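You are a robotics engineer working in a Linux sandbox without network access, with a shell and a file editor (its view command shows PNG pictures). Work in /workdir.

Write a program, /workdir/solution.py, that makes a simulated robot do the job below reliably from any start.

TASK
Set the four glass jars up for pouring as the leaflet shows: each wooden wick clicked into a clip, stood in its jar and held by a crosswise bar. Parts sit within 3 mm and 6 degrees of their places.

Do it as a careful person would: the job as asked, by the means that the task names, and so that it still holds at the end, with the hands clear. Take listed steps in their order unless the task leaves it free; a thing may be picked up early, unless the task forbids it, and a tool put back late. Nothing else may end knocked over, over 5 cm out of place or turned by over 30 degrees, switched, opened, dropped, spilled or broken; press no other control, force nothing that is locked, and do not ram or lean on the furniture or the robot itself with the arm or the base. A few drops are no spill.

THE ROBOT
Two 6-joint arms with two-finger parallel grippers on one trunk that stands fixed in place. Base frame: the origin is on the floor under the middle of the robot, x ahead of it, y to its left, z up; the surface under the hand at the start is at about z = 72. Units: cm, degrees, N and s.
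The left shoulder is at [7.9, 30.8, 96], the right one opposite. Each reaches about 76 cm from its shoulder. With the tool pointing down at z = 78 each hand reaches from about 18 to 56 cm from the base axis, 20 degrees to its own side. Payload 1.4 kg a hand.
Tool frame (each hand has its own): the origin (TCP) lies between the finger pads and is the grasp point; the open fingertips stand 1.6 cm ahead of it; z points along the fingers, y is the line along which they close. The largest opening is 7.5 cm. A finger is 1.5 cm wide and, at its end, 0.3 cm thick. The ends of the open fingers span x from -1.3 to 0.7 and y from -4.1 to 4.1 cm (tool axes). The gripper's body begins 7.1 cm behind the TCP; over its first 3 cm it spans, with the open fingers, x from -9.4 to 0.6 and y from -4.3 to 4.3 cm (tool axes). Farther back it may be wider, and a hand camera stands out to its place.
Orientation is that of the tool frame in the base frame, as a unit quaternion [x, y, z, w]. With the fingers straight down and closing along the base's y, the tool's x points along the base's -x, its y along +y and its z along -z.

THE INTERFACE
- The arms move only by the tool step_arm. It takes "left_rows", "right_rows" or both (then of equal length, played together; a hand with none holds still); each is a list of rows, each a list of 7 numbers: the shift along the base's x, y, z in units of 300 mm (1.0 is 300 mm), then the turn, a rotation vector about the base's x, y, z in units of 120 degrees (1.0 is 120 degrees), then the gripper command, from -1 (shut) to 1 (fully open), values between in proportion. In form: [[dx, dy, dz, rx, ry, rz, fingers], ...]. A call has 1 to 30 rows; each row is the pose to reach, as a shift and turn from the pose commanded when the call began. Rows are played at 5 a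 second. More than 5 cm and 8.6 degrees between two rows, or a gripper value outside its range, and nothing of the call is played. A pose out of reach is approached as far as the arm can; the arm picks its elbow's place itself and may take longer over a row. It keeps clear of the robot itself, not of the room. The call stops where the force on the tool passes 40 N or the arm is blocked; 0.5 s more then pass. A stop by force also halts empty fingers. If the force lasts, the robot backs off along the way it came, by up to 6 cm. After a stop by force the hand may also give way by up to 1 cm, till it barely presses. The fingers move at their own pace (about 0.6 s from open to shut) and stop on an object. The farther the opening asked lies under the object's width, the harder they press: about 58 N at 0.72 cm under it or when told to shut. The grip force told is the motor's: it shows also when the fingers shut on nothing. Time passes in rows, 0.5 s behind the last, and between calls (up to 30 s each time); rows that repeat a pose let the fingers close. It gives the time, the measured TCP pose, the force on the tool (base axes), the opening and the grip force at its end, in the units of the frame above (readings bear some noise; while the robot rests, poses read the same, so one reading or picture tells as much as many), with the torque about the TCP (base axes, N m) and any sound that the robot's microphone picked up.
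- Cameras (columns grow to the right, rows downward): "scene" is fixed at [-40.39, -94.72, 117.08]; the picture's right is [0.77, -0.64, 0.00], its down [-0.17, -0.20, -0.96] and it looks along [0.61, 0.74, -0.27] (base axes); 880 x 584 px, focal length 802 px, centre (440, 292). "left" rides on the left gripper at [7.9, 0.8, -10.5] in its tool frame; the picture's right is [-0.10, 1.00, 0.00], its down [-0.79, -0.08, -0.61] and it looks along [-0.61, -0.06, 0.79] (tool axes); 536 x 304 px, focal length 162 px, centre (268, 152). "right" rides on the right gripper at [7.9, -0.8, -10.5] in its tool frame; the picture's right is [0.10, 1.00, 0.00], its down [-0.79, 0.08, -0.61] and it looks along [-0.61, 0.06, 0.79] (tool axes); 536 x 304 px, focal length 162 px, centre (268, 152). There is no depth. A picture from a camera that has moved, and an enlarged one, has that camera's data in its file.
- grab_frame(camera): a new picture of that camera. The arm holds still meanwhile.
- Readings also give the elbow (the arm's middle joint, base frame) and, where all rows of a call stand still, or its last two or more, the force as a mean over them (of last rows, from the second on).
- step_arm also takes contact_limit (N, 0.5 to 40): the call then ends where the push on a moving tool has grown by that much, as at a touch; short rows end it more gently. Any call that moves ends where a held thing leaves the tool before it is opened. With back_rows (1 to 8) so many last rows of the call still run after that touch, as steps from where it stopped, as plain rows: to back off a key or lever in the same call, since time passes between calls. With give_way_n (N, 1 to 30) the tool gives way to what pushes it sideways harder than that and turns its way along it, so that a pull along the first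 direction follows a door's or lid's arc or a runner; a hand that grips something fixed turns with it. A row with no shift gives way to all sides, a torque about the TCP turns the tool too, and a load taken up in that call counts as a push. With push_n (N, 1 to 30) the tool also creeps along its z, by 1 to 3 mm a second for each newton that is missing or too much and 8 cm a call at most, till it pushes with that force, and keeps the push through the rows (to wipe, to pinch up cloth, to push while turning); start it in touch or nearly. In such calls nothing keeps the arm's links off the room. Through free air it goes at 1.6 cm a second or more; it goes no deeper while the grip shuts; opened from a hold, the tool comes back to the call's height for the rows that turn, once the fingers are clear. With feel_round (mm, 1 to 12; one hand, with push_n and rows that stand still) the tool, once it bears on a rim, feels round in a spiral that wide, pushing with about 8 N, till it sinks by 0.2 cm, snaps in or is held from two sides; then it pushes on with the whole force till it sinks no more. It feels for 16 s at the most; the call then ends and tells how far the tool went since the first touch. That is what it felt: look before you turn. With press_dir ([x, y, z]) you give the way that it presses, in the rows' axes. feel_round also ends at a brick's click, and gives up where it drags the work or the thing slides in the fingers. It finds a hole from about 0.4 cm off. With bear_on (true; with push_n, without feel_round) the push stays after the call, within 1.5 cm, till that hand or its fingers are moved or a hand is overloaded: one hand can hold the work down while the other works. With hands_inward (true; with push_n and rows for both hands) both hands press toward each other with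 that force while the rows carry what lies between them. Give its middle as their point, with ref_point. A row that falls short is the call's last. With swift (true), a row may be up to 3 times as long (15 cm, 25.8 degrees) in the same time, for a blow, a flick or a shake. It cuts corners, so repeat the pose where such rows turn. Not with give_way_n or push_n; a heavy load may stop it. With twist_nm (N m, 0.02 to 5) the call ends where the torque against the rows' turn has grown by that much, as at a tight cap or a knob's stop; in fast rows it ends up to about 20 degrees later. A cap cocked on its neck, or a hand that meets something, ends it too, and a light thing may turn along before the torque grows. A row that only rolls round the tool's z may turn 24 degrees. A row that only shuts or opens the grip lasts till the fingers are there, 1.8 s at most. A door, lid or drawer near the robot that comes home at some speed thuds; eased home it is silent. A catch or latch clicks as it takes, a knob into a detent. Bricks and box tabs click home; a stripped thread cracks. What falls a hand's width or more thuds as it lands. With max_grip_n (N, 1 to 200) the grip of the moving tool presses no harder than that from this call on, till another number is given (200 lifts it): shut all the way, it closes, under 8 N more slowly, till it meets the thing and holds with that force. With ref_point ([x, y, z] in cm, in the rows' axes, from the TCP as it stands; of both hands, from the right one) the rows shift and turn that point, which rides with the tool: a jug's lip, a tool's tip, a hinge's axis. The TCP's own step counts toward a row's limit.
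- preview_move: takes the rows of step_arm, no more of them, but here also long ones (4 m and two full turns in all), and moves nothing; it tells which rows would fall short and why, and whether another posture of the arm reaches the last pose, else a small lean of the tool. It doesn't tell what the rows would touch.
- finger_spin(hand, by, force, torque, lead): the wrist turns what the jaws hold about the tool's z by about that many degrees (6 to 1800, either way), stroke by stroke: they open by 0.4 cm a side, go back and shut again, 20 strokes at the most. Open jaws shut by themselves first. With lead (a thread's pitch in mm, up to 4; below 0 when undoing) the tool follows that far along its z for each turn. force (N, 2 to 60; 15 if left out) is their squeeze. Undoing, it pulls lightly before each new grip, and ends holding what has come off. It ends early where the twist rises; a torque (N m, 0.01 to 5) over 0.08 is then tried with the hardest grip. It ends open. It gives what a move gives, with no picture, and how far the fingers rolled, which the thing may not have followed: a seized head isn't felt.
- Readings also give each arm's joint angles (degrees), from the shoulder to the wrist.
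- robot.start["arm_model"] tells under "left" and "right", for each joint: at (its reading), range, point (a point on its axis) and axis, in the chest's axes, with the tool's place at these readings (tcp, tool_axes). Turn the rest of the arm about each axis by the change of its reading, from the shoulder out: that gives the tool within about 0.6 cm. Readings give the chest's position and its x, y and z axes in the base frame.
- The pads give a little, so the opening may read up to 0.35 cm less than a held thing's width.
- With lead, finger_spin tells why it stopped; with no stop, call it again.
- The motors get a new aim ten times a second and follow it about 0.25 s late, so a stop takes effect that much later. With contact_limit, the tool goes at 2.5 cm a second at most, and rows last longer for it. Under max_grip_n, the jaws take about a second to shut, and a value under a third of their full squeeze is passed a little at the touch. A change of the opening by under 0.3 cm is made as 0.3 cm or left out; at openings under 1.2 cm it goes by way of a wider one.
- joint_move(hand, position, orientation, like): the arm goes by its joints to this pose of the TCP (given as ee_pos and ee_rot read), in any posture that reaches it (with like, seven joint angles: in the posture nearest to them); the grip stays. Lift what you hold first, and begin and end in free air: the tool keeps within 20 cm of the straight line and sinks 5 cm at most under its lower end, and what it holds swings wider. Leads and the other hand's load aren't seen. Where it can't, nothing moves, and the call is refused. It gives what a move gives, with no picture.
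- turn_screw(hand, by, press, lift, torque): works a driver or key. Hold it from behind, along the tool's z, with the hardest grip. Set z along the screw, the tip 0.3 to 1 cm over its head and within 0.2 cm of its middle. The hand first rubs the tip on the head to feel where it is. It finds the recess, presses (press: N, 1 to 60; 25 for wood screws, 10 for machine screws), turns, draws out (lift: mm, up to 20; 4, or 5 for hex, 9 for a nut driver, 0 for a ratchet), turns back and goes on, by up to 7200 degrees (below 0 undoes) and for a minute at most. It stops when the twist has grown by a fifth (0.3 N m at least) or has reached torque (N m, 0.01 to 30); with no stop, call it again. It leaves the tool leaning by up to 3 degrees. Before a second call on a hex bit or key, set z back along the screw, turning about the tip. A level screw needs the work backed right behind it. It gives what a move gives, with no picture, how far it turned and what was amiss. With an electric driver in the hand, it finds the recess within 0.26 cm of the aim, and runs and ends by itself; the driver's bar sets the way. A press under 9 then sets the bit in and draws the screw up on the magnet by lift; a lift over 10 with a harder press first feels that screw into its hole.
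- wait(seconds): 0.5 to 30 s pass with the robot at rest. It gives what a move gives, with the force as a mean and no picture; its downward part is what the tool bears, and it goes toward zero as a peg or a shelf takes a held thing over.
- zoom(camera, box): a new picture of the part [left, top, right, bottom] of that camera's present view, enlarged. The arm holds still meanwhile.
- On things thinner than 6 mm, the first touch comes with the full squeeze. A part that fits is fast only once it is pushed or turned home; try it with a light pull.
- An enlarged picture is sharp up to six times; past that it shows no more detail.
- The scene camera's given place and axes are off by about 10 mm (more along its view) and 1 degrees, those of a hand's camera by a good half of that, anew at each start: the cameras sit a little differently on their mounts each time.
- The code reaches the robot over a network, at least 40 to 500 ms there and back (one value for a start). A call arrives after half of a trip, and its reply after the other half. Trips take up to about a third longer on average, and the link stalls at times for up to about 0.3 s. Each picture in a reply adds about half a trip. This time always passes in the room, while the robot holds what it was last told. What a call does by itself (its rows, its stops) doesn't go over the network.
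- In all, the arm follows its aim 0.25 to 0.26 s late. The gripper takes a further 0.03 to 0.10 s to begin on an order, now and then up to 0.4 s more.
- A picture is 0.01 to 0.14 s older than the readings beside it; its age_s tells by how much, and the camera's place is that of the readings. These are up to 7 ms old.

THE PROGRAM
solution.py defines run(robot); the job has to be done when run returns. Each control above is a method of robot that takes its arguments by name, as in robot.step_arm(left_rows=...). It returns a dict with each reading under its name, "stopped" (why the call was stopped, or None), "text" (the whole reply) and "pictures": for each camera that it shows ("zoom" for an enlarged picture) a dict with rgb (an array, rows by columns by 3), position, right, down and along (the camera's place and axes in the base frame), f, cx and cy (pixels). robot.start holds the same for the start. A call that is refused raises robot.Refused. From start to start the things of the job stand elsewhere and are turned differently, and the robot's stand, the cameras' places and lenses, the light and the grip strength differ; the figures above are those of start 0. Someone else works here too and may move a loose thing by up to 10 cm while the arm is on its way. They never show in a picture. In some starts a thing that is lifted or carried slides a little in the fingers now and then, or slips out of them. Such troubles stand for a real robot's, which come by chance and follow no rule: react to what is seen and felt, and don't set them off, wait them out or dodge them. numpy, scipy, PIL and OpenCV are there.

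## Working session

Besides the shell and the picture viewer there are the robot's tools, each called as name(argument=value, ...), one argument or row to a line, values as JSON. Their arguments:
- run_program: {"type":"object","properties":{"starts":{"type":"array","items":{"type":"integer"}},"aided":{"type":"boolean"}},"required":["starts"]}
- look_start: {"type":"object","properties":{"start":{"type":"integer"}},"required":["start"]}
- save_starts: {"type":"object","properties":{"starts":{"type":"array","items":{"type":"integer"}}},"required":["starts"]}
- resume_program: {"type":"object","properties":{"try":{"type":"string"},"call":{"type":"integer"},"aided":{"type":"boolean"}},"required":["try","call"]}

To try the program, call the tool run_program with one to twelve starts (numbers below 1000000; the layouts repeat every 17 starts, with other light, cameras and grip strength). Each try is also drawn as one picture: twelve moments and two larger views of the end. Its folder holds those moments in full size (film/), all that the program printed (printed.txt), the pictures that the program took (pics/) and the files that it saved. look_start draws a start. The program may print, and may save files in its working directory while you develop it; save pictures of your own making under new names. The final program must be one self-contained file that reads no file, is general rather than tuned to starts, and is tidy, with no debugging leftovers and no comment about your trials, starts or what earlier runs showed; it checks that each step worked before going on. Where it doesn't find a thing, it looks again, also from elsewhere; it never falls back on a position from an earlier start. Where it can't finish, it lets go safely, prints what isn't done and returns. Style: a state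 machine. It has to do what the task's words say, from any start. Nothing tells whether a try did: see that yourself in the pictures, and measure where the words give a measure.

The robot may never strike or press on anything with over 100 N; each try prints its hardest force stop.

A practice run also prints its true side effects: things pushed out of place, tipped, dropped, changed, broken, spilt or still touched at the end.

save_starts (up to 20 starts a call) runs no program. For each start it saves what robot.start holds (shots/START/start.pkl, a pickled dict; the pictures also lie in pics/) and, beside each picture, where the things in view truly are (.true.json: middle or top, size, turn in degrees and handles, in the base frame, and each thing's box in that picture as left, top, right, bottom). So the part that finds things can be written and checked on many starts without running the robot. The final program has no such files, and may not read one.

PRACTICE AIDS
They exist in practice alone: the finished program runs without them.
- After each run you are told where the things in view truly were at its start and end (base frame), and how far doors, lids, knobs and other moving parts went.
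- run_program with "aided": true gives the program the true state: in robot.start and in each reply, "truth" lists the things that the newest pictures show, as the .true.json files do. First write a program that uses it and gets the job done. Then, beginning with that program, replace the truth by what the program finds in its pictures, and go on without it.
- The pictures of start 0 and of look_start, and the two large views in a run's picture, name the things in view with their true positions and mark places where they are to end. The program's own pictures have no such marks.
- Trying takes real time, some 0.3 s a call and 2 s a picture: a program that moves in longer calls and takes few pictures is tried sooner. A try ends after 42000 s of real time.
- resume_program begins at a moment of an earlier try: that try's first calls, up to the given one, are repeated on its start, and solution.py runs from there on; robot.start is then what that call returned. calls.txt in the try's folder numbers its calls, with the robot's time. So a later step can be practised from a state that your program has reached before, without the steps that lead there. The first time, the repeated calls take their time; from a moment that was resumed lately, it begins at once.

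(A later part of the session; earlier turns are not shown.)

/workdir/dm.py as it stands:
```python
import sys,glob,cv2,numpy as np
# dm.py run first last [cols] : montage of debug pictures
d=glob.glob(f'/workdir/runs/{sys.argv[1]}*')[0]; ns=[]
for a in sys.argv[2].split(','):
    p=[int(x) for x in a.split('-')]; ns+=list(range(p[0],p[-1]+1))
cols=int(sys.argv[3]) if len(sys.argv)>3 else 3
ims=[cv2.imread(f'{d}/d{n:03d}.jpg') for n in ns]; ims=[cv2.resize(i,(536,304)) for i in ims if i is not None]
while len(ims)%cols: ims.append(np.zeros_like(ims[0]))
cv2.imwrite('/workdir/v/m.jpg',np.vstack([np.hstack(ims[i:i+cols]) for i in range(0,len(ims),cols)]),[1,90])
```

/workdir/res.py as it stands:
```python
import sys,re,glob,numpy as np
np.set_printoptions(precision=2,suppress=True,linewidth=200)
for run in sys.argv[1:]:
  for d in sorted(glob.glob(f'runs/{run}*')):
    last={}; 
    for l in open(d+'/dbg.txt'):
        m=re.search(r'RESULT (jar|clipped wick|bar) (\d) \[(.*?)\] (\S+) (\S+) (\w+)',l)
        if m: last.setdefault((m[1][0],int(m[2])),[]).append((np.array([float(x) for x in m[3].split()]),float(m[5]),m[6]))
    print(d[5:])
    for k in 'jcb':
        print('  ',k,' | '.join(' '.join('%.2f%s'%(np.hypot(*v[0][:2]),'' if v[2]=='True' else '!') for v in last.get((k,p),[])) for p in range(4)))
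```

```bash
cd /workdir && python res.py 040 && grep -n "TROUBLE\|chosen" runs/040_start110/dbg.txt | cut -c1-160
```

```text
040_start108
   j 0.03 | 0.10 | 0.14 | 0.04
   c 0.20 0.18 0.19 0.16 | 0.03 0.01 0.07 0.08 | 0.08 0.04 0.16 0.16 | 0.04 0.04 0.21 0.20
   b 0.18 0.14 | 0.13 0.14 | 0.10 0.14 | 0.15 0.17
040_start109
   j 0.09 | 0.06 | 0.07 0.18 | 0.07
   c 0.07 0.13 0.15 0.12 | 0.06 0.02 0.02 0.03 | 0.17 0.09 0.24! 0.22! 0.13 0.12 0.16 0.17 | 0.09 0.07 0.08 0.07
   b 0.06 0.06 | 0.11 0.07 | 0.09 0.14 0.16 | 0.14 0.18
040_start110
   j 0.08 0.18 | 0.10 | 0.13 | 0.12
   c 0.17 0.12 0.44! 0.46! | 0.05 0.06 0.11 0.05 | 0.12 0.11 0.09 0.10 | 0.09 0.10 0.06 0.05
   b 0.08 | 0.05 0.05 | 0.06 0.11 | 0.06 0.06
040_start111
   j 0.08 0.02 | 0.08 | 0.06 | 0.07
   c 0.23! 0.22! 0.15 0.14 0.13 0.11 | 0.04 0.03 0.03 0.01 | 0.03 0.04 0.04 0.04 | 0.05 0.06 0.08 0.06
   b 0.08 0.11 | 0.04 0.06 | 0.13 0.12 | 0.07 0.07
040_start112
   j 0.01 | 0.06 | 0.04 | 0.01
   c 0.13 0.13 0.13 0.13 | 0.02 0.03 0.01 0.01 | 0.13 0.11 0.14 0.14 | 0.08 0.09 0.08 0.08
   b 0.06 0.09 | 0.10 0.14 | 0.16 0.15 | 0.09 0.09
040_start113
   j 0.09 | 0.03 | 0.12 | 0.05 0.04
   c 0.05 0.04 0.05 0.04 | 0.05 0.06 0.11 0.16 | 0.16 0.21 0.10 0.12 | 0.15 0.14 0.25! 0.26! 0.07 0.06 0.06 0.07
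   b 0.08 0.06 | 0.21 0.19 | 0.07 0.09 | 0.12 0.09 0.11
040_start114
   j 0.04 | 0.03 0.07 | 0.08 0.14 0.08 | 0.01
   c 0.04 0.05 0.21 0.08 | 0.14 0.05 0.33! 0.23! 0.10 0.11 0.02 0.04 | 0.20 0.03 0.44! 0.42! 0.08 0.07 0.30! 0.23! 0.13 0.06 0.06 0.07 | 0.07 0.04 0.05 0.05
   b 0.11 0.08 | 0.03 0.07 0.03 | 0.02 0.08 0.06 0.07 | 0.04 0.04
040_start115
   j 0.02 | 0.05 0.10 | 0.06 | 0.10
   c 0.04 0.12 0.11! 0.12 0.12 | 0.09 0.09 0.24! 0.26! 0.09 0.08 0.06 0.05 | 0.14 0.13 0.10 0.11 | 0.05 0.05 0.21 0.18
   b 1.02! 0.10 0.07 | 0.14 0.09 0.09 | 0.12 0.10 | 0.08 0.08
040_start116
   j 0.03 | 0.04 0.05 | 0.02 | 0.04
   c 0.14 0.01 0.01 0.01 | 0.08 0.08 0.04! 0.04! 0.01 0.01 0.03 0.01 | 0.17 0.15 0.08 0.09 | 0.07 0.06 0.05 0.05
   b 0.10 0.10 | 0.03 0.06 0.07 | 0.08 0.06 | 0.09 0.10
040_start117
   j 0.05 | 0.05 | 0.09 | 0.10
   c 0.05 0.07 0.06 0.08 | 0.01 0.03 0.01 0.02 | 0.09 0.08 0.08 0.09 | 0.09 0.09 0.10 0.10
   b 0.09 0.05 | 0.05 0.10 | 0.09 0.13 | 0.04 0.06
040_start118
   j 0.09 | 0.09 | 0.04 | 0.09
   c 0.03 0.01 0.03 0.02 | 0.11 0.10 0.10 0.10 | 0.08 0.07 0.08 0.06 | 0.05 0.09 0.13 0.11
   b 0.05 0.05 | 0.03 0.01 | 0.08 0.08 | 0.04 0.01
040_start119
   j 0.07 | 0.06 | 0.07 | 0.06
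   c 0.16 0.16 0.18 0.06 | 0.06 0.06 0.07 0.06 | 0.16 0.18 0.16 0.16 | 0.11 0.09 0.11 0.10
   b 0.09 0.06 | 0.06 0.11 | 0.15 0.13 | 0.03 0.02
57:[18 c29] chosen 3 left jar 1.53 [42.25 39.2  72.18 -0.1  -0.83  0.  ] lean 20.0
106:[37 c63] chosen 2 left jar 1.28 [51.46 39.51 72.26 -0.05 -0.58  0.  ] lean 20.0
154:[56 c97] chosen 1 left jar 1.2 [49.47 47.37 72.3   0.29 -0.15 -0.  ] lean 20.0
200:[75 c130] chosen 0 left jar 0.93 [41.78 48.63 72.57  0.29  0.64  0.  ] lean 20.0
238:[87 c156] chosen 0 right wick 5.97 [ 54.03 -11.68  72.8    0.     0.    -0.07] lean 20.0
313:[114 c207] TROUBLE the clipped wick does not come down on the table
340:[124 c225] chosen 0 left clipped wick 1.01 [34.9   3.87 72.   -0.03  0.05 60.66] lean 20.0
397:[141 c262] chosen 1 right wick 6.41 [ 54.03 -17.08  72.8    0.     0.    -0.07] lean 20.0
490:[172 c322] chosen 1 left clipped wick 0.77 [34.64  3.67 72.    0.05  0.06 60.87] lean 20.0
555:[193 c364] chosen 2 right wick 5.75 [ 54.02 -22.48  72.8    0.     0.    -0.07] lean 35.0
652:[224 c430] chosen 3 right wick 5.79 [ 54.01 -27.88  72.8    0.     0.    -0.07] lean 28.0
749:[258 c496] chosen 0 right bar 4.86 [ 39.67 -17.02  72.8    0.02   0.02  -0.1 ] lean 12.0
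782:[268 c516] chosen 0 left bar 0.95 [35.78  5.27 72.   -0.05  0.03 90.36] lean 20.0
846:[287 c554] TROUBLE the bar does not sit right
851:[287 c557] chosen 0 left bar 2.86 [  44.71   26.79   79.27    1.44    1.13 -172.55] lean 12.0
891:[299 c581] chosen 0 left clipped wick 0.03 [  44.36   26.94   73.85   -0.03    0.22 -172.24] lean 20.0
901:[302 c586] TROUBLE a clipped wick is not where it was
1121:[405 c688] chosen 1 left bar 1.05 [ 38.72  -3.82  71.8    2.61  -7.61 119.97] lean 12.0
1184:[423 c725] chosen 2 right bar 4.54 [ 39.59 -22.5   72.79  -3.05  -0.53   0.41] lean 12.0
1222:[434 c748] chosen 2 left bar 0.53 [35.89  5.06 72.    0.02  0.04 90.08] lean 20.0
1281:[451 c783] chosen 3 right bar 2.84 [ 39.66 -27.86  72.8   -0.03   0.01  -0.13] lean 20.0
1290:[453 c787] TROUBLE a bar is not where it was
1308:[460 c797] chosen 3 left bar 1.11 [ 34.28 -11.56  72.59   3.1   -4.3   21.12] lean 20.0
```

```bash
cd /workdir && sed -n '795,945p' runs/040_start110/dbg.txt | grep -v "  miss\|  trim" | cut -c1-185; python dm.py 040_start110 279,280,282,283,284,286,287,300,301,302,303,304 3
```

```text
[271 c524]   flatten 0.76 0.69 [35.73  5.19 72.05  0.56  0.09 90.42] [35.73  5.14 72.01  0.17 -0.05 90.45]
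[272 c524] find bar 0.76 167 [ 0.03 -0.    0.05  0.7   0.07 -0.07] at [35.73  5.19 72.05  0.56  0.09 90.42]
[272 c524] steer 0.07 [ 0.07 -0.02]
[272 c524] grasp error [ 0.07 -0.01  0.09 -0.55 -0.14  0.23]
[272 c526] == deliver 730.5
[273 c527] load bar 0.67 90 [ 0.01  0.01  0.    0.05  0.12 -0.3 ] in hand [0.07 0.01 0.07 0.22 0.61 0.24] width 2.12
[273 c527] seating 0.01
[273 c527] == install 730.5
[273 c527] travel left [ 43.81  32.19  87.76   2.75 -19.98   7.49] height 88.48 q [ -3.  13. 114.  29.  90.  10.]
[274 c530] anchor left jig 0.64 279 [-0.82 -0.69 -0.08  0.1   0.34 -0.03] fix [ 0.72  0.68 -0.28  3.58  1.38 -5.93]
[274 c531]   flatten 0.62 0.55 [  44.78   26.91   73.8    -0.      0.21 -172.56] [  44.93   26.86   73.55    0.17    0.44 -172.11]
[275 c531] find clipped wick 0.62 290 [-0.02 -0.05  0.   -0.11 -0.04 -0.03] at [  44.78   26.91   73.8    -0.      0.21 -172.56]
[275 c531] RESULT clipped wick 0 [-0.01  0.12  0.25] 0.21 0.21 True
[275 c531] travel left [ 44.51  26.73  86.26   2.75 -19.98   7.49] height 89.26 q [  4.  18. 112.  27.  93.  17.]
[276 c533] anchor left jig 0.65 276 [ 0.05  0.19 -0.16 -0.37  0.01 -0.1 ] fix [-0.1  -0.01 -0.36  3.92  1.45 -6.01]
[277 c534] load bar 0.72 89 [ 0.06 -0.   -0.06  0.1  -0.54 -0.  ] in hand [0.04 0.   0.15 0.19 0.06 0.26] width 2.12
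[278 c536] anchor left jig 0.64 283 [ 0.    0.05  0.02 -0.04 -0.02  0.01] fix [-0.05  0.18 -0.53  3.88  1.07 -5.97]
[278 c536] steer 0.09 [-0.03 -0.09]
[279 c538] anchor left jig 0.63 268 [-0.11 -0.08  0.01 -0.01 -0.34 -0.06] fix [-0.05  0.24 -0.51  3.86  1.04 -5.94]
[279 c538] steer 0.3 [-0.3  -0.02]
[280 c541] anchor left jig 0.64 258 [-0.   -0.08 -0.02  0.02  0.07 -0.07] fix [-0.16  0.16 -0.5   3.51  1.06 -6.  ]
[280 c541] steer 0.06 [ 0.04 -0.05]
[280 c542] entered [ 0.05 -0.1   0.39  0.1  -0.53  0.05]
[281 c543] anchor left jig 0.63 262 [0.03 0.04 0.11 0.05 0.08 0.06] fix [-0.16  0.08 -0.52  3.57  1.04 -6.07]
[281 c543] seated [ 0.07 -0.05  0.5   0.15 -0.45  0.11] [-2.8  1.1  2.7]
[281 c546] == inspect 761.2
[281 c546] travel left [ 43.8   32.11  88.01   2.82 -20.     7.53] height 88.01 q [ -4.  15. 111.  30.  90.   9.]
[282 c548] anchor left jig 0.61 226 [ 0.01 -0.1   0.22  0.76  0.39  0.49] fix [-0.13  0.12 -0.41  3.66  1.09 -6.03]
[282 c549]   flatten 0.51 0.42 [  44.36   26.89   73.92    0.36    0.8  -172.39] [  44.54   26.82   73.55    0.14    0.18 -171.83]
[283 c549] find clipped wick 0.51 241 [-0.42 -0.01  0.12  0.36  0.59  0.16] at [  44.36   26.89   73.92    0.36    0.8  -172.39]
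[283 c549] RESULT clipped wick 0 [-0.43  0.11  0.37] 0.88 0.38 False
[283 c550]   flatten 0.63 0.56 [  44.71   26.79   79.27    1.44    1.13 -172.55] [  44.82   26.71   79.13    0.13    0.11 -172.21]
[284 c550] find bar 0.63 168 [-0.18  0.05 -0.41  1.29  1.63  0.09] at [  44.71   26.79   79.27    1.44    1.13 -172.55]
[284 c550] RESULT bar 0 [-0.08  0.    0.14] 1.83 0.22 True
[284 c550] travel left [ 43.49  34.59  88.01   2.82 -20.     7.53] height 88.01 q [ -8.  14. 112.  29.  88.   5.]
[285 c552] anchor left jig 0.6 240 [-0.06 -0.15 -0.11 -0.27 -0.54 -0.34] fix [-0.12  0.02 -0.19  4.05  1.99 -5.89]
[285 c553]   flatten 0.59 0.54 [  44.36   26.94   73.85   -0.03    0.22 -172.24] [  44.53   26.83   73.55   -0.02    0.14 -171.68]
[286 c553] find clipped wick 0.59 233 [ 0.    0.05 -0.07 -0.39 -0.57  0.15] at [  44.36   26.94   73.85   -0.03    0.22 -172.24]
[286 c553] RESULT clipped wick 0 [-0.43  0.15  0.3 ] 0.23 0.53 False
[287 c554] find jar 0.47 78 [-0.08  0.09  0.05  0.41  0.03 -0.01] at [ 44.63  26.87  73.09   0.63   0.88 -32.94]
[287 c554] RESULT jar 0 [-0.16  0.09  0.06] 1.09 0 True
[287 c554] TROUBLE the bar does not sit right
[287 c554] == recover 766.8
[287 c557] == resume 773.1
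[287 c557] == choose 773.1
[287 c557] chosen 0 left bar 2.86 [  44.71   26.79   79.27    1.44    1.13 -172.55] lean 12.0
[287 c557] == fetch 773.1
[287 c557] travel left [ 44.67  26.58  86.45   2.95 -10.71   7.11] height 87.95 q [ 4. 26. 98. 42. 92. 17.]
[288 c559] anchor left jig 0.64 321 [ 0.11  0.12  0.36  0.14  0.8  -0.08] fix [-0.18 -0.12 -0.3   3.54  1.56 -6.06]
[288 c560]   flatten 0.65 0.55 [  44.64   26.76   79.43    0.3     2.02 -172.92] [  44.84   26.74   79.13   -0.      0.01 -172.56]
[289 c560] find bar 0.65 127 [-0.07 -0.02  0.16 -1.15  0.9  -0.33] at [  44.64   26.76   79.43    0.3     2.02 -172.92]
[289 c562]   flatten 0.69 0.58 [  44.63   26.72   79.47   -0.09    1.92 -173.08] [  44.84   26.73   79.13    0.03   -0.12 -173.29]
[290 c562] find bar 0.69 156 [-0.01 -0.04  0.04 -0.39 -0.1  -0.15] at [  44.63   26.72   79.47   -0.09    1.92 -173.08]
[290 c564]   flatten 0.69 0.62 [  44.9    26.71   79.23   -0.24    0.44 -172.52] [  45.     26.71   79.14    0.     -0.11 -172.47]
[291 c564] find bar 0.69 165 [ 0.27 -0.01 -0.23 -0.14 -1.47  0.57] at [  44.9    26.71   79.23   -0.24    0.44 -172.52]
[291 c564] steer 0.36 [-0.36 -0.04]
[291 c566]   flatten 0.69 0.58 [  44.89   26.68   79.29   -0.2     0.53 -172.56] [  45.02   26.69   79.14    0.07   -0.29 -172.59]
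[292 c566] find bar 0.69 165 [-0.01 -0.03  0.06  0.04  0.09 -0.04] at [  44.89   26.68   79.29   -0.2     0.53 -172.56]
[292 c566] steer 0.11 [ 0.08 -0.07]
[292 c566] grasp error [ 0.09 -0.07  0.19 -0.26  0.67 -0.64]
[292 c568] == deliver 789.0
[293 c569] load bar 0.68 94 [-0.13  0.02  0.2   0.14  0.1  -0.41] in hand [ 0.17  0.04 -0.05 -0.07 -0.62  0.43] width 2.09
[293 c569] seating inf
[293 c569] relaying 8.31
[293 c569] == set_down 789.0
[293 c569] travel left [ 38.98  -3.78  77.07  -9.84  -5.58 -59.63] height 89.07 q [45. 51. 79. 34. 86. -8.]
[294 c571] anchor left jig 0.72 106 [ 0.77  0.94 -0.37 -0.63 -0.24  0.05] fix [-0.07 -0.    0.06  4.34  1.58 -6.17]
[295 c572] load bar 0.67 106 [ 0.02 -0.04 -0.13  0.75  0.34  0.27] in hand [ 0.15  0.03  0.09 -0.21  0.2   0.19] width 2.09
[296 c574] anchor left jig 0.73 81 [ 0.04  0.07 -0.06 -0.38 -0.21 -0.22] fix [ 0.71  0.94 -0.31  3.71  1.35 -6.04]
[296 c574] steer 0.17 [0.02 0.17]
[297 c576] anchor left jig 0.72 80 [ 0.   -0.07  0.15 -0.09 -0.03 -0.09] fix [ 0.74  1.01 -0.37  3.29  1.21 -6.23]
[298 c577] load bar 0.66 106 [-0.01 -0.02 -0.01 -0.66 -0.58 -0.38] in hand [ 0.14  0.01  0.1  -0.3  -0.67  0.6 ] width 2.09
[298 c577] landed [ 0.01  0.15 -0.04 -0.69 -0.46 -0.46] [-4.9  4.4  4. ]
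[298 c577] grounded [-0.    0.18]
[298 c581]   flatten 0.74 0.55 [ 38.49  -4.    72.09  -2.24   1.22 119.93] [ 38.52  -3.99  72.    -0.03   0.2  119.81]
[299 c581] find bar 0.74 165 [-0.55 -0.37 -0.05 -1.44  1.75  0.42] at [ 38.49  -4.    72.09  -2.24   1.22 119.93]
[299 c581] == choose 819.9
[299 c581] chosen 0 left clipped wick 0.03 [  44.36   26.94   73.85   -0.03    0.22 -172.24] lean 20.0
[299 c581] == fetch 819.9
[299 c581] travel left [ 44.41  26.95  86.65   2.62 -19.21   7.76] height 88.05 q [  5.  17. 112.  29.  93.  19.]
[300 c583] anchor left jig 0.64 316 [-0.82 -0.7  -0.02  0.32  0.99  0.56] fix [ 0.74  0.94 -0.22  3.21  1.15 -6.31]
[300 c584]   flatten 0.53 0.52 [  44.3    26.79   73.89   -0.17    0.59 -174.03] [  44.48   26.81   73.55   -0.05   -0.   -174.39]
[301 c584] find clipped wick 0.53 0 [ 0.12 -0.13 -0.3  -0.03 -0.23 -2.15] at [  44.48   26.81   73.55   -0.05   -0.   -174.39]
[301 c586]   flatten 0.51 0.49 [ 44.48  26.87  73.54   0.29   0.18 179.3 ] [ 44.47  26.87  73.55   0.26   0.02 179.14]
[302 c586] find clipped wick 0.51 0 [-0.01  0.06 -0.    0.32  0.03 -6.48] at [ 44.47  26.87  73.55   0.26   0.02 179.14]
[302 c586] TROUBLE a clipped wick is not where it was
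[302 c586] == recover 830.3
[302 c589] == resume 835.5
[302 c589] == search 835.5
[302 c589] travel left [37.97 25.74 96.62  0.   -9.95  0.  ] height 87.59 q [ 6.  7. 99. 60. 90. 12.]
[303 c591] anchor left jig 0.63 356 [ 0.23 -0.01  0.32 -0.07 -0.28 -0.09] fix [-0.08  0.24 -0.24  4.27  1.51 -5.88]
[303 c592]   flatten 0.55 0.51 [44.47 26.77 73.71  0.2   0.78  8.67] [44.56 26.77 73.55  0.19  0.2   8.85]
[304 c592] find clipped wick 0.55 0 [-0.23 -0.02  0.    0.19  0.2   1.62] at [44.56 26.77 73.55  0.19  0.2   8.85]
[309 c597] survey centre [44.48 26.81 72.  ]
[309 c597]   flatten 0.57 0.56 [46.77 10.72 73.73 -0.19  0.36  7.95] [46.88 10.63 73.55 -0.04  0.29  8.57]
[309 c597]   flatten 0.53 0.52 [45.8  18.61 73.59  0.02  0.49  8.24] [45.82 18.6  73.55 -0.1   0.11  8.75]
[309 c597] scan clipped wick 0.57 [46.88 10.63 73.55 -0.04  0.29  8.57]
[310 c597]   flatten 0.42 0.4 [ 47.7   17.14  73.41   2.32   0.25 154.98] [ 47.66  17.16  73.55  -0.01   0.01 155.06]
[311 c597] == resume 837.6
[311 c597] == choose 837.6
[311 c597] == search 837.6
[311 c597] travel left [27. 42. 98.  0.  0. 30.] height 96.99 q [-31.  -1. 106.  72.  89.   5.]
[311 c598] travel right [37.53 -1.64 92.96  0.   -9.95  0.  ] height 92.96 q [40. 38. 64. 72. 97. 38.]
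[312 c600] anchor right jig 0.72 340 [ 0.1   0.37  0.32 -0.01  0.31 -0.1 ] fix [-0.35  0.19 -0.05 -1.84 -0.11  2.42]
[317 c605] survey centre [41.66 -1.95 72.  ]
[317 c605]   flatten 0.43 0.41 [ 53.48 -10.08  72.39  -0.17   0.14  89.51] [53.15 -9.98 72.8  -0.02  0.01 88.67]
[317 c605] scan clipped wick 0.58 [47.49  2.33 74.18  0.11 -1.03  4.5 ]
[317 c605] scan clipped wick 0.56 [46.38 10.21 74.35  0.37 -0.67  5.82]
[318 c605] scan clip 0.59 [46.42 10.24 74.27 -0.    0.45  6.03]
[318 c605] scan clip 0.57 [47.43  2.33 74.27  0.34  1.09  6.48]
[319 c605] == resume 869.5
[319 c605] == choose 869.5
[319 c605] == search 869.5
[319 c605] travel right [ 27. -42.  98.   0.   0. -30.] height 93.29 q [-30.   5. 100.  76.  90.  -2.]
[319 c606] travel left [42.01 11.54 91.56  0.    0.    0.  ] height 91.56 q [24. 35. 73. 68. 89. 30.]
[320 c608] anchor left jig 0.69 344 [ 0.02  0.31 -0.13 -0.29 -0.13 -0.16] fix [ 0.16  0.23  0.09  3.98  1.46 -5.95]
[325 c613] survey centre [42.68 12.61 72.  ]
[326 c613]   flatten 0.41 0.41 [53.08  9.09 72.44  0.07  1.51 89.66] [53.36  9.04 72.    0.    0.01 88.91]
[326 c613] scan clip 0.57 [44.34 26.41 74.18  1.15  0.55  7.5 ]
[327 c613] == resume 892.2
[327 c613] == choose 892.2
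[327 c613] == search 892.2
[327 c613] travel left [27. 42. 98.  0.  0. 30.] height 91.47 q [-31.  -1. 105.  72.  89.   5.]
```

View /workdir/v/m.jpg

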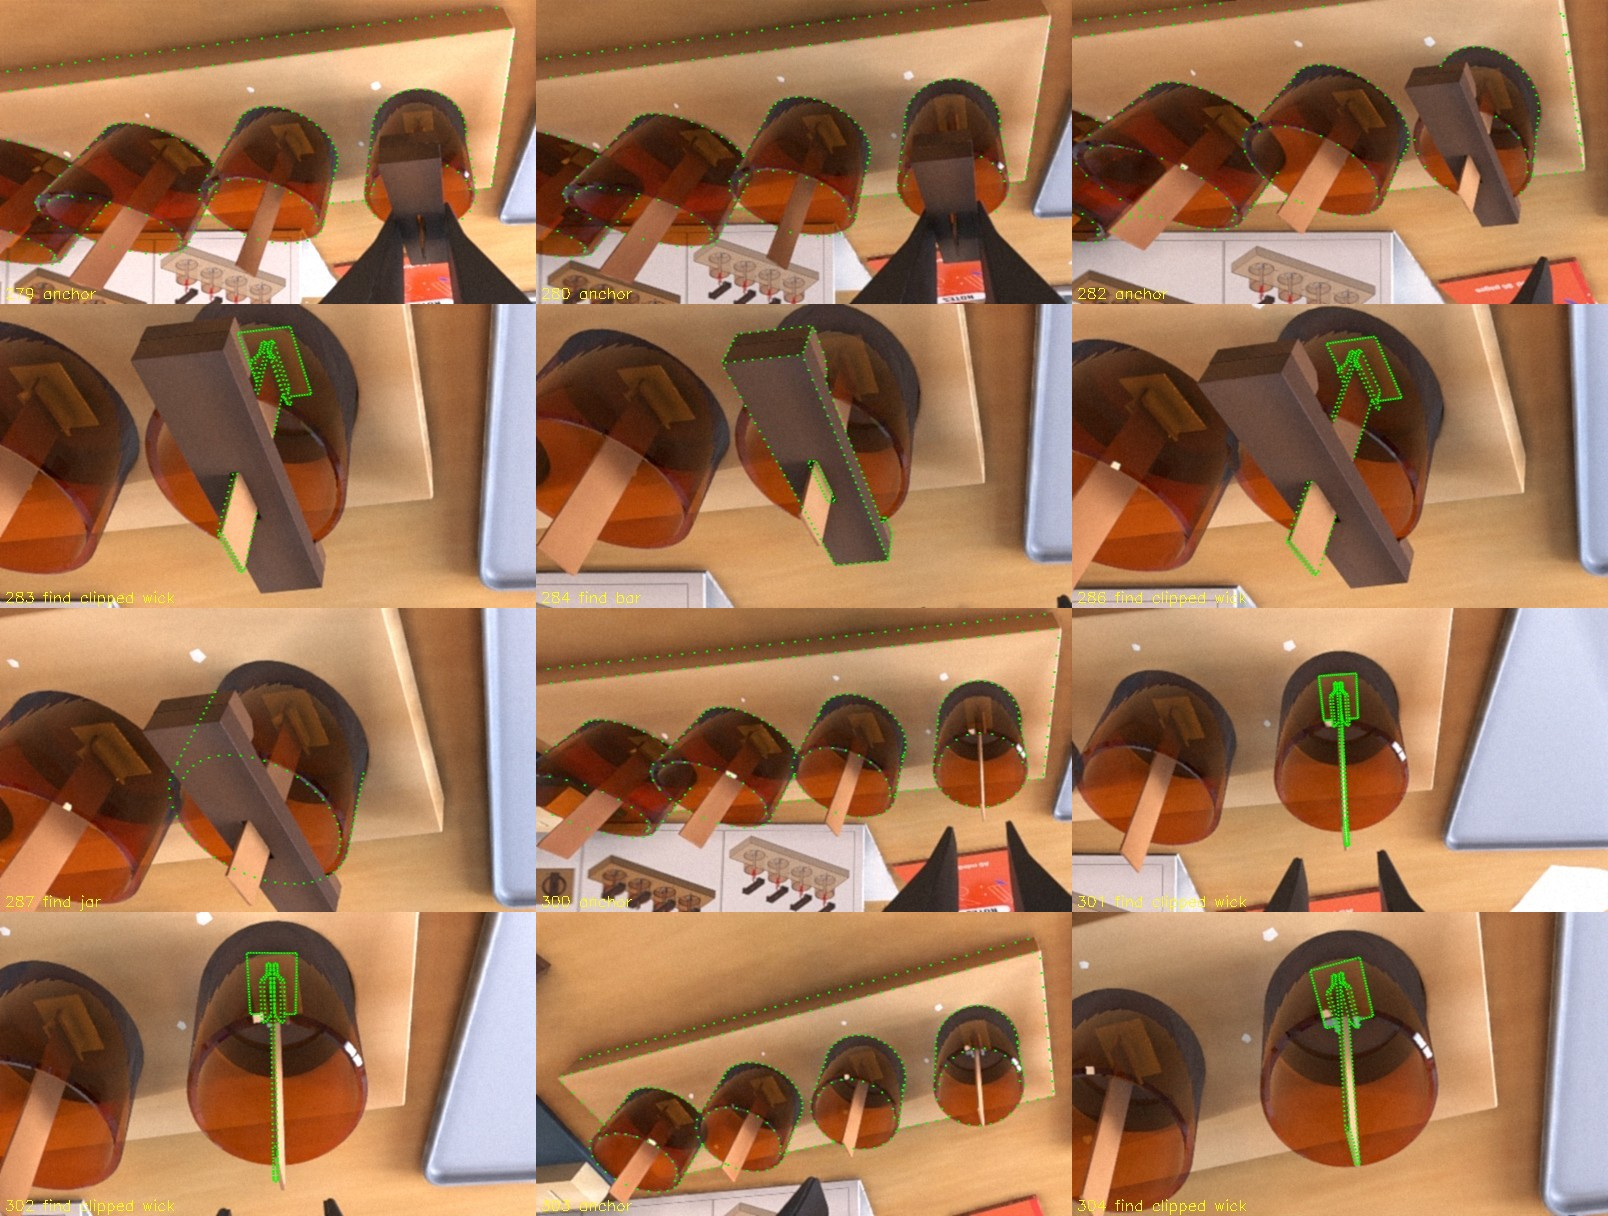

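```bash
cd /workdir && grep -n "calibrate\|RESULT" runs/040_start110/dbg.txt | cut -c1-130; grep -n "calibrate\|RESULT\|TROUBLE" runs/040_start114/dbg.txt | cut -c1-130;  grep -B14 -A12 "TROUBLE a clipped wick is not" runs/040_start114/dbg.txt | grep -v "  miss\|  trim" | cut -c1-185
```

```text
4:[0 c5] calibrate left 0.75 [ 1.34 -0.23 -0.99  0.26 -0.45 -0.13]
8:[1 c11] calibrate right 0.76 [ 0.29 -0.62  0.17  0.07  0.33  0.19]
94:[30 c56] RESULT jar 3 [-0.1   0.07 -0.  ] 0.73 0 True
143:[49 c90] RESULT jar 2 [-0.1   0.09  0.03] 1.26 0 True
190:[68 c123] RESULT jar 1 [-0.1   0.   -0.05] 1.03 0 True
236:[87 c156] RESULT jar 0 [-0.08 -0.01  0.01] 0.89 0 True
395:[141 c262] RESULT clipped wick 0 [0.02 0.17 0.24] 0.27 0.24 True
553:[193 c364] RESULT clipped wick 1 [ 0.02 -0.05  0.  ] 0.25 0.34 True
650:[224 c430] RESULT clipped wick 2 [ 0.1   0.06 -0.  ] 0.29 -1.11 True
747:[258 c496] RESULT clipped wick 3 [0.08 0.03 0.  ] 0.07 -1.18 True
809:[275 c531] RESULT clipped wick 0 [-0.01  0.12  0.25] 0.21 0.21 True
834:[283 c549] RESULT clipped wick 0 [-0.43  0.11  0.37] 0.88 0.38 False
837:[284 c550] RESULT bar 0 [-0.08  0.    0.14] 1.83 0.22 True
843:[286 c553] RESULT clipped wick 0 [-0.43  0.15  0.3 ] 0.23 0.53 False
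845:[287 c554] RESULT jar 0 [-0.16  0.09  0.06] 1.09 0 True
1151:[413 c704] RESULT clipped wick 1 [-0.04 -0.05  0.1 ] 1.13 0.0 True
1179:[422 c724] RESULT clipped wick 1 [-0.11  0.    0.26] 0.81 -0.22 True
1182:[423 c725] RESULT bar 1 [0.05 0.01 0.03] 1.74 -1.18 True
1249:[441 c763] RESULT clipped wick 2 [0.07 0.08 0.  ] 0.57 0.42 True
1276:[450 c782] RESULT clipped wick 2 [0.05 0.08 0.  ] 0.24 -0.1 True
1279:[451 c783] RESULT bar 2 [-0.02  0.06 -0.  ] 0.39 -0.86 True
1339:[468 c813] RESULT clipped wick 3 [0.04 0.09 0.  ] 0.57 0.42 True
1363:[476 c830] RESULT clipped wick 3 [0.05 0.03 0.  ] 0.48 -0.27 True
1366:[477 c831] RESULT bar 3 [-0.02 -0.06 -0.  ] 0.34 -0.08 True
1374:[479 c834] RESULT clipped wick 1 [-0.01 -0.05  0.  ] 0.64 -0.04 True
1377:[480 c835] RESULT bar 1 [ 0.05 -0.   -0.09] 1.56 -1.29 True
1383:[482 c838] RESULT clipped wick 2 [0.04 0.09 0.  ] 0.37 -0.06 True
1386:[483 c839] RESULT bar 2 [-0.06  0.09 -0.  ] 0.34 -1.03 True
1392:[485 c842] RESULT clipped wick 3 [0.03 0.04 0.  ] 0.45 -0.48 True
1395:[486 c843] RESULT bar 3 [-0.03 -0.05 -0.07] 1.39 -0.12 True
4:[0 c5] calibrate left 0.76 [-0.04 -0.4   0.11  0.53  0.31 -0.74]
8:[1 c11] calibrate right 0.7 [-1.04  0.65 -0.74  0.07 -0.31  0.48]
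96:[31 c58] RESULT jar 3 [ 0.01 -0.01 -0.05] 1.03 0 True
148:[50 c94] RESULT jar 2 [-0.08  0.02 -0.05] 0.63 0 True
195:[68 c127] RESULT jar 1 [-0.01  0.03 -0.04] 0.34 0 True
248:[88 c167] RESULT jar 0 [ 0.04 -0.02 -0.02] 0.32 0 True
432:[141 c285] RESULT clipped wick 0 [ 0.04 -0.02  0.  ] 0.59 -1.41 True
596:[189 c392] RESULT clipped wick 1 [ 0.14  0.02 -0.  ] 0.54 -1.43 True
716:[229 c471] RESULT clipped wick 2 [ 0.2  -0.03  0.  ] 0.21 -1.48 True
892:[283 c590] RESULT clipped wick 3 [ 0.06 -0.04  0.  ] 0.94 0.68 True
919:[290 c603] RESULT clipped wick 0 [ 0.04 -0.03 -0.  ] 0.68 -1.08 True
945:[298 c622] RESULT clipped wick 0 [ 0.18 -0.1   0.  ] 0.16 -0.69 True
948:[299 c623] RESULT bar 0 [ 0.04 -0.1  -0.  ] 0.4 -0.44 True
980:[307 c639] RESULT clipped wick 1 [-0.04 -0.03  0.18] 0.89 -0.88 True
1004:[315 c656] RESULT clipped wick 1 [-0.33 -0.03  0.22] 0.6 -0.19 False
1007:[316 c657] RESULT bar 1 [ 0.01 -0.03 -0.  ] 0.22 0.54 True
1013:[318 c660] RESULT clipped wick 1 [-0.23 -0.03  0.  ] 0.93 -0.38 False
1015:[319 c661] RESULT jar 1 [-0.07  0.02 -0.12] 1.21 0 True
1016:[319 c661] TROUBLE the bar does not sit right
1061:[331 c687] TROUBLE a clipped wick is not where it was
1167:[378 c758] RESULT clipped wick 1 [ 0.08 -0.06 -0.  ] 0.46 -1.3 True
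1198:[386 c773] RESULT clipped wick 1 [ 0.07 -0.08  0.  ] 0.74 -0.99 True
1232:[396 c798] RESULT clipped wick 1 [-0.02  0.    0.08] 0.83 0.14 True
1235:[397 c799] RESULT bar 1 [ 0.06 -0.03 -0.  ] 0.25 -0.78 True
1267:[405 c815] RESULT clipped wick 2 [ 0.   -0.03  0.19] 0.67 -1.15 True
1291:[413 c832] RESULT clipped wick 2 [-0.44  0.    0.24] 1.32 0.01 False
1294:[414 c833] RESULT bar 2 [-0.02 -0.01 -0.  ] 0.28 0.17 True
1300:[416 c836] RESULT clipped wick 2 [-0.42 -0.02  0.2 ] 1.36 -0.11 False
1302:[417 c837] RESULT jar 2 [-0.14 -0.   -0.04] 1.23 0 True
1303:[417 c837] TROUBLE the bar does not sit right
1401:[447 c901] RESULT clipped wick 2 [-0.05 -0.06  0.23] 0.65 -0.64 True
1433:[455 c917] RESULT clipped wick 2 [ 0.06 -0.04  0.  ] 0.67 -0.95 True
1460:[464 c936] RESULT clipped wick 2 [-0.3 -0.   0.1] 1.16 0.23 False
1463:[465 c937] RESULT bar 2 [-0.01 -0.08 -0.  ] 0.28 -0.04 True
1469:[467 c940] RESULT clipped wick 2 [-0.23  0.    0.  ] 1.01 0.1 False
1471:[468 c941] RESULT jar 2 [-0.08  0.   -0.03] 0.47 0 True
1472:[468 c941] TROUBLE the bar does not sit right
1574:[499 c1008] RESULT clipped wick 2 [-0.11 -0.07  0.21] 0.61 -0.73 True
1605:[507 c1023] RESULT clipped wick 2 [ 0.02 -0.06  0.  ] 0.56 -0.9 True
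1629:[515 c1040] RESULT clipped wick 2 [ 0.   -0.06  0.  ] 0.59 -0.58 True
1632:[516 c1041] RESULT bar 2 [-0.04 -0.04 -0.  ] 0.26 -0.23 True
1716:[543 c1087] RESULT clipped wick 3 [-0.01  0.04  0.11] 1.12 0.34 True
1737:[550 c1102] RESULT clipped wick 3 [0.05 0.   0.  ] 0.39 0.52 True
1740:[551 c1103] RESULT bar 3 [-0.03  0.02 -0.  ] 0.22 -0.07 True
1748:[553 c1106] RESULT clipped wick 0 [ 0.04 -0.07  0.  ] 0.34 -0.21 True
1751:[554 c1107] RESULT bar 0 [-0.02 -0.08 -0.  ] 0.32 -0.22 True
1757:[556 c1110] RESULT clipped wick 1 [-0.01 -0.04  0.  ] 0.41 -0.46 True
1760:[557 c1111] RESULT bar 1 [-0.02 -0.02 -0.  ] 0.17 -0.77 True
1766:[559 c1114] RESULT clipped wick 2 [ 0.01 -0.07  0.  ] 0.43 -0.52 True
1769:[560 c1115] RESULT bar 2 [-0.05 -0.05 -0.  ] 0.25 -0.18 True
1775:[562 c1118] RESULT clipped wick 3 [ 0.05 -0.01  0.  ] 0.37 0.3 True
1778:[563 c1119] RESULT bar 3 [-0.03  0.02 -0.  ] 0.18 -0.1 True
[328 c680] load bar 0.66 104 [-0.    0.   -0.01  0.3   0.23  0.  ] in hand [ 0.03  0.02 -0.13  0.26  1.74  0.4 ] width 2.11
[328 c680] landed [0.32 0.27 0.08 0.4  0.28 0.5 ] [-2.8  5.9  4.6]
[328 c680] grounded [0.35 0.2 ]
[328 c684]   flatten 0.73 0.6 [ 34.88  -5.67  73.04   1.01   0.51 -59.47] [ 34.95  -5.82  72.8    0.03  -0.07 -59.34]
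[329 c684] find bar 0.73 165 [ 0.03  0.19  0.14  0.68  0.31 -0.  ] at [ 34.88  -5.67  73.04   1.01   0.51 -59.47]
[329 c684] == choose 1047.6
[329 c684] chosen 1 left clipped wick 0.11 [ 41.46  30.58  73.55  -0.11   0.92 -16.12] lean 12.0
[329 c684] == fetch 1047.6
[329 c684] travel left [ 41.67  30.6   86.35  -3.41 -10.54 -16.04] height 87.21 q [  1.  19. 108.  41.  86. -15.]
[330 c686] anchor left jig 0.66 326 [-0.38 -0.92  0.42 -0.2   0.53  0.16] fix [ 0.76  1.35 -0.26  1.81  1.11  0.72]
[330 c687]   flatten 0.5 0.48 [ 41.45  30.64  73.7    0.16   0.83 -17.  ] [ 41.51  30.62  73.55  -0.1    0.02 -17.14]
[331 c687] find clipped wick 0.5 0 [ 0.05  0.04 -0.    0.   -0.9  -1.02] at [ 41.51  30.62  73.55  -0.1    0.02 -17.14]
[331 c687] TROUBLE a clipped wick is not where it was
[331 c687] == recover 1052.9
[331 c690] == resume 1061.6
[331 c690] == search 1061.6
[331 c690] travel left [36.53 29.36 95.73  0.   -9.95  0.  ] height 87.85 q [  2.   5. 104.  59.  89.   1.]
[332 c692] anchor left jig 0.64 338 [ 0.25 -0.01  0.03 -0.34  0.18 -0.12] fix [0.38 0.43 0.16 2.33 0.94 0.91]
[332 c693]   flatten 0.6 0.55 [ 41.4   30.6   73.7    0.16   0.98 -16.89] [ 41.49  30.6   73.55   0.06   0.42 -16.85]
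[333 c693] find clipped wick 0.6 0 [-0.21 -0.01  0.    0.06  0.42 -1.11] at [ 41.49  30.6   73.55   0.06   0.42 -16.85]
[338 c698] survey centre [41.54 30.59 72.  ]
[338 c698]   flatten 0.44 0.44 [53.83 30.04 72.39 -1.21 -0.02 -1.7 ] [54.14 30.18 72.   -0.28  0.01  0.55]
[338 c698]   flatten 0.47 0.46 [ 43.94  38.42  73.55   0.22   0.96 163.83] [ 43.96  38.42  73.55   0.42   0.17 163.62]
```

```bash
cd /workdir && sed -n 1,163p src/models.py
```

```text
TABLE = 72.0
MAT, TRAY = 0.8, 0.4


class Jar(Shape):
    """A glass from some height up. Only its outline, its mouth and the near half of its floor show well."""
    RADIUS, HEIGHT, FLOOR, BED, HEEL = 2.8, 6.8, 0.45, 0.52, 0.33

    def __init__(self, low=0.0):
        super().__init__(0.3, 0.14, (0, 0, self.HEIGHT))
        for z, radius in ((self.HEIGHT, self.RADIUS), (self.HEIGHT, 2.5), (self.FLOOR, 2.5)):
            self.add(*circle(0, 0, z, radius, 48))
        self.add(*circle(0, 0, self.HEEL, self.RADIUS - self.HEEL, 48))
        self.low = low
        self.corners = np.vstack([circle(0, 0, z, 2.9, 12)[0] for z in (0, self.HEIGHT)])

    def outline(self, eye):
        over, under = np.sign(eye[2] - self.HEIGHT), np.sign(-eye[2])
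        points, outward = self.points.copy(), np.cross(self.tangents, Z)
        facing = np.sum((eye - points) * outward, 1)
        seen = facing * np.repeat([-over, over > 0, -under, -under], 48) > -1.5
        heel = outward[-48:] * abs(eye[2]) - np.outer(np.abs(facing[-48:]), Z)
        points[-48:] += self.HEEL * heel / np.linalg.norm(heel, axis=1, keepdims=True)
        seen &= points[:, 2] >= self.low
        parts = [(points[seen], self.tangents[seen])]
        toward = math.atan2(eye[1], eye[0])
        aside = math.acos(min(1.0, self.RADIUS / max(np.hypot(*eye[:2]), 1e-6)))
        for angle in (toward - aside, toward + aside) if aside > 0.3 else ():
            x, y = self.RADIUS * math.cos(angle), self.RADIUS * math.sin(angle)
            parts.append(segment((x, y, self.low + 0.3), (x, y, 6.6), 0.35))
        return np.vstack([p[0] for p in parts]), np.vstack([p[1] for p in parts])


class Jig(Shape):
    """The board, x along its row of pockets, with jars in the filled ones."""
    POCKETS = 8.2 * np.array([-1.5, -0.5, 0.5, 1.5])
    TOP, FLOOR = 2.8, 1.03
    JAR = Jar(TOP - FLOOR)

    def __init__(self, filled=()):
        super().__init__(0.8, 0.25, (0, 0, self.TOP))
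        self.filled = filled
        self.loop(rectangle(-17.2, 17.2, -5, 5, self.TOP))
        self.loop(rectangle(-17.2, 17.2, -5, 5, 0.3))
        self.block(cuboid(-17.2, 17.2, -5, 5, 0.3, 2.7))
        for k, x in enumerate(self.POCKETS):
            self.add(*circle(x, 0, 2.7, 2.84, 40))
            if k in filled:
                self.block(np.vstack([circle(x, 0, z, 2.8, 12)[0] for z in (self.TOP, self.FLOOR + Jar.HEIGHT)]))

    def outline(self, eye):
        parts = [super().outline(eye)]
        for k, x in enumerate(self.POCKETS):
            if k in self.filled:
                points, tangents = self.JAR.outline(eye - (x, 0, self.FLOOR))
                points, seen = points + (x, 0, self.FLOOR), np.arange(len(points)) % 2 == 0
            else:
                points, tangents = circle(x, 0, self.FLOOR + 0.07, 2.78, 30)
                mouth = points + (eye - points) * (self.TOP - self.FLOOR) / (eye[2] - self.FLOOR)
                seen = np.hypot(mouth[:, 0] - x, mouth[:, 1]) < 2.74
            parts.append((points[seen], tangents[seen]))
        return np.vstack([p[0] for p in parts]), np.vstack([p[1] for p in parts])


class Kit(Shape):
    """The mat with the wick rack on its far edge; the origin lies under the rack's middle."""
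    SLOTS = np.array([8.1, 2.7, -2.7, -8.1])
    NEAR, FAR, SIDE, TOP = -19.55, 1.5, 11.14, 3.25
    MIDDLE = (-11.5, 0.0, 0.0)

    def __init__(self):
        super().__init__(0.7, 0.25, (0, 0, MAT))
        for z in (MAT, self.TOP):
            self.loop(rectangle(-1.62, 1.62, -10.82, 10.82, z))
        self.block(cuboid(-1.62, 1.62, -10.82, 10.82, MAT, self.TOP))
        for y in (-10.82, -5.4, 0, 5.4, 10.82):
            self.edge((-1.62, y, MAT), (-1.62, y, self.TOP), 0.5)
            if abs(y) < 6:
                self.edge((-1.62, y, self.TOP), (1.62, y, self.TOP), 0.5)
        for z in (0.1, 0.7):
            self.loop(rectangle(self.NEAR, self.FAR, -self.SIDE, self.SIDE, z))
        self.block(cuboid(self.NEAR, self.FAR, -self.SIDE, self.SIDE, 0.1, 0.7))


class Wick(Shape):
    """The wooden strip from some height up; it stands upright with its width along x."""
    LENGTH, HALF, THIN = 9.5, 0.65, 0.06

    def __init__(self, low=0.0):
        super().__init__(0.2, 0.05, (0, 0, (low + self.LENGTH) / 2))
        corners = rectangle(-self.HALF, self.HALF, -self.THIN, self.THIN, low)
        for x, y, z in corners:
            self.edge((x, y, z), (x, y, self.LENGTH), 0.25)
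        self.loop(rectangle(-self.HALF, self.HALF, -self.THIN, self.THIN, self.LENGTH), 0.12)
        if not low:
            self.loop(corners, 0.12)
        self.block(cuboid(-self.HALF, self.HALF, -self.THIN, self.THIN, low, self.LENGTH))


class Clip(Shape):
    """A plate with two fins that flare at the top; the slit runs along x."""
    BASE, REST = 0.1, 0.2

    def __init__(self):
        super().__init__(0.15, 0.06, (0, 0, 0.3))
        self.loop(rectangle(-1.1, 1.1, -0.9, 0.9, self.BASE), 0.1)
        self.block(cuboid(-1.1, 1.1, -0.9, 0.9, 0, self.BASE))
        section = [(0.064, 0), (0.064, 0.626), (0.29, 1.225), (0.427, 1.217), (0.192, 0.796), (0.192, 0)]
        for side in (-1, 1):
            ends = [np.array([(x, side * y, self.BASE + z) for y, z in section]) for x in (-0.758, 0.758)]
            self.block(np.vstack([end[[0, 1, 4, 5]] for end in ends]))
            self.block(np.vstack([end[1:5] for end in ends]))
            for a, b in zip(*ends):
                self.edge(a, b)
            for end in ends:
                self.loop(end)


class Stalk(Clip):
    """A wick that is clicked into its clip."""
    HEIGHT = Clip.BASE + Wick.LENGTH

    def __init__(self):
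        super().__init__()
        wick = Wick(0.7)
        self.add(wick.points + self.BASE * Z, wick.tangents)
        self.block(cuboid(-Wick.HALF, Wick.HALF, -Wick.THIN, Wick.THIN, self.BASE, self.HEIGHT))


class Bar(Shape):
    """A slab with a slot, on two feet; its length runs along x."""
    SLAB, TOP = 0.7, 1.6

    def __init__(self):
        super().__init__(0.25, 0.1, (0, 0, self.TOP))
        self.loop(rectangle(-3.8, 3.8, -1.1, 1.1, self.TOP))
        self.loop(rectangle(-0.783, 0.783, -0.129, 0.129, self.TOP), 0.13)
        self.loop(rectangle(-1.12, 1.12, -0.5, 0.5, self.SLAB))
        self.block(cuboid(-3.8, 3.8, -1.1, 1.1, self.SLAB, self.TOP))
        foot = [(3.8, self.TOP), (3.8, 0), (2.99, 0), (2.72, 0.35), (2.72, self.SLAB)]
        for y in (-1.1, 1.1):
            self.edge((-2.72, y, self.SLAB), (2.72, y, self.SLAB))
        for side in (-1, 1):
            faces = [np.array([(side * x, y, z) for x, z in foot]) for y in (-1.1, 1.1)]
            self.block(np.vstack(faces))
            for face in faces:
                for a, b in zip(face, face[1:]):
                    self.edge(a, b)
            for i in (1, 2):
                self.edge(faces[0][i], faces[1][i])


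class Threaded(Stalk):
    """A clipped wick under the bar that holds it."""

    def __init__(self):
        super().__init__()
        rim = Jar.HEIGHT - Jar.BED
        self.block(cuboid(-3.8, 3.8, -1.1, 1.1, rim, rim + Bar.TOP - Bar.SLAB))
```

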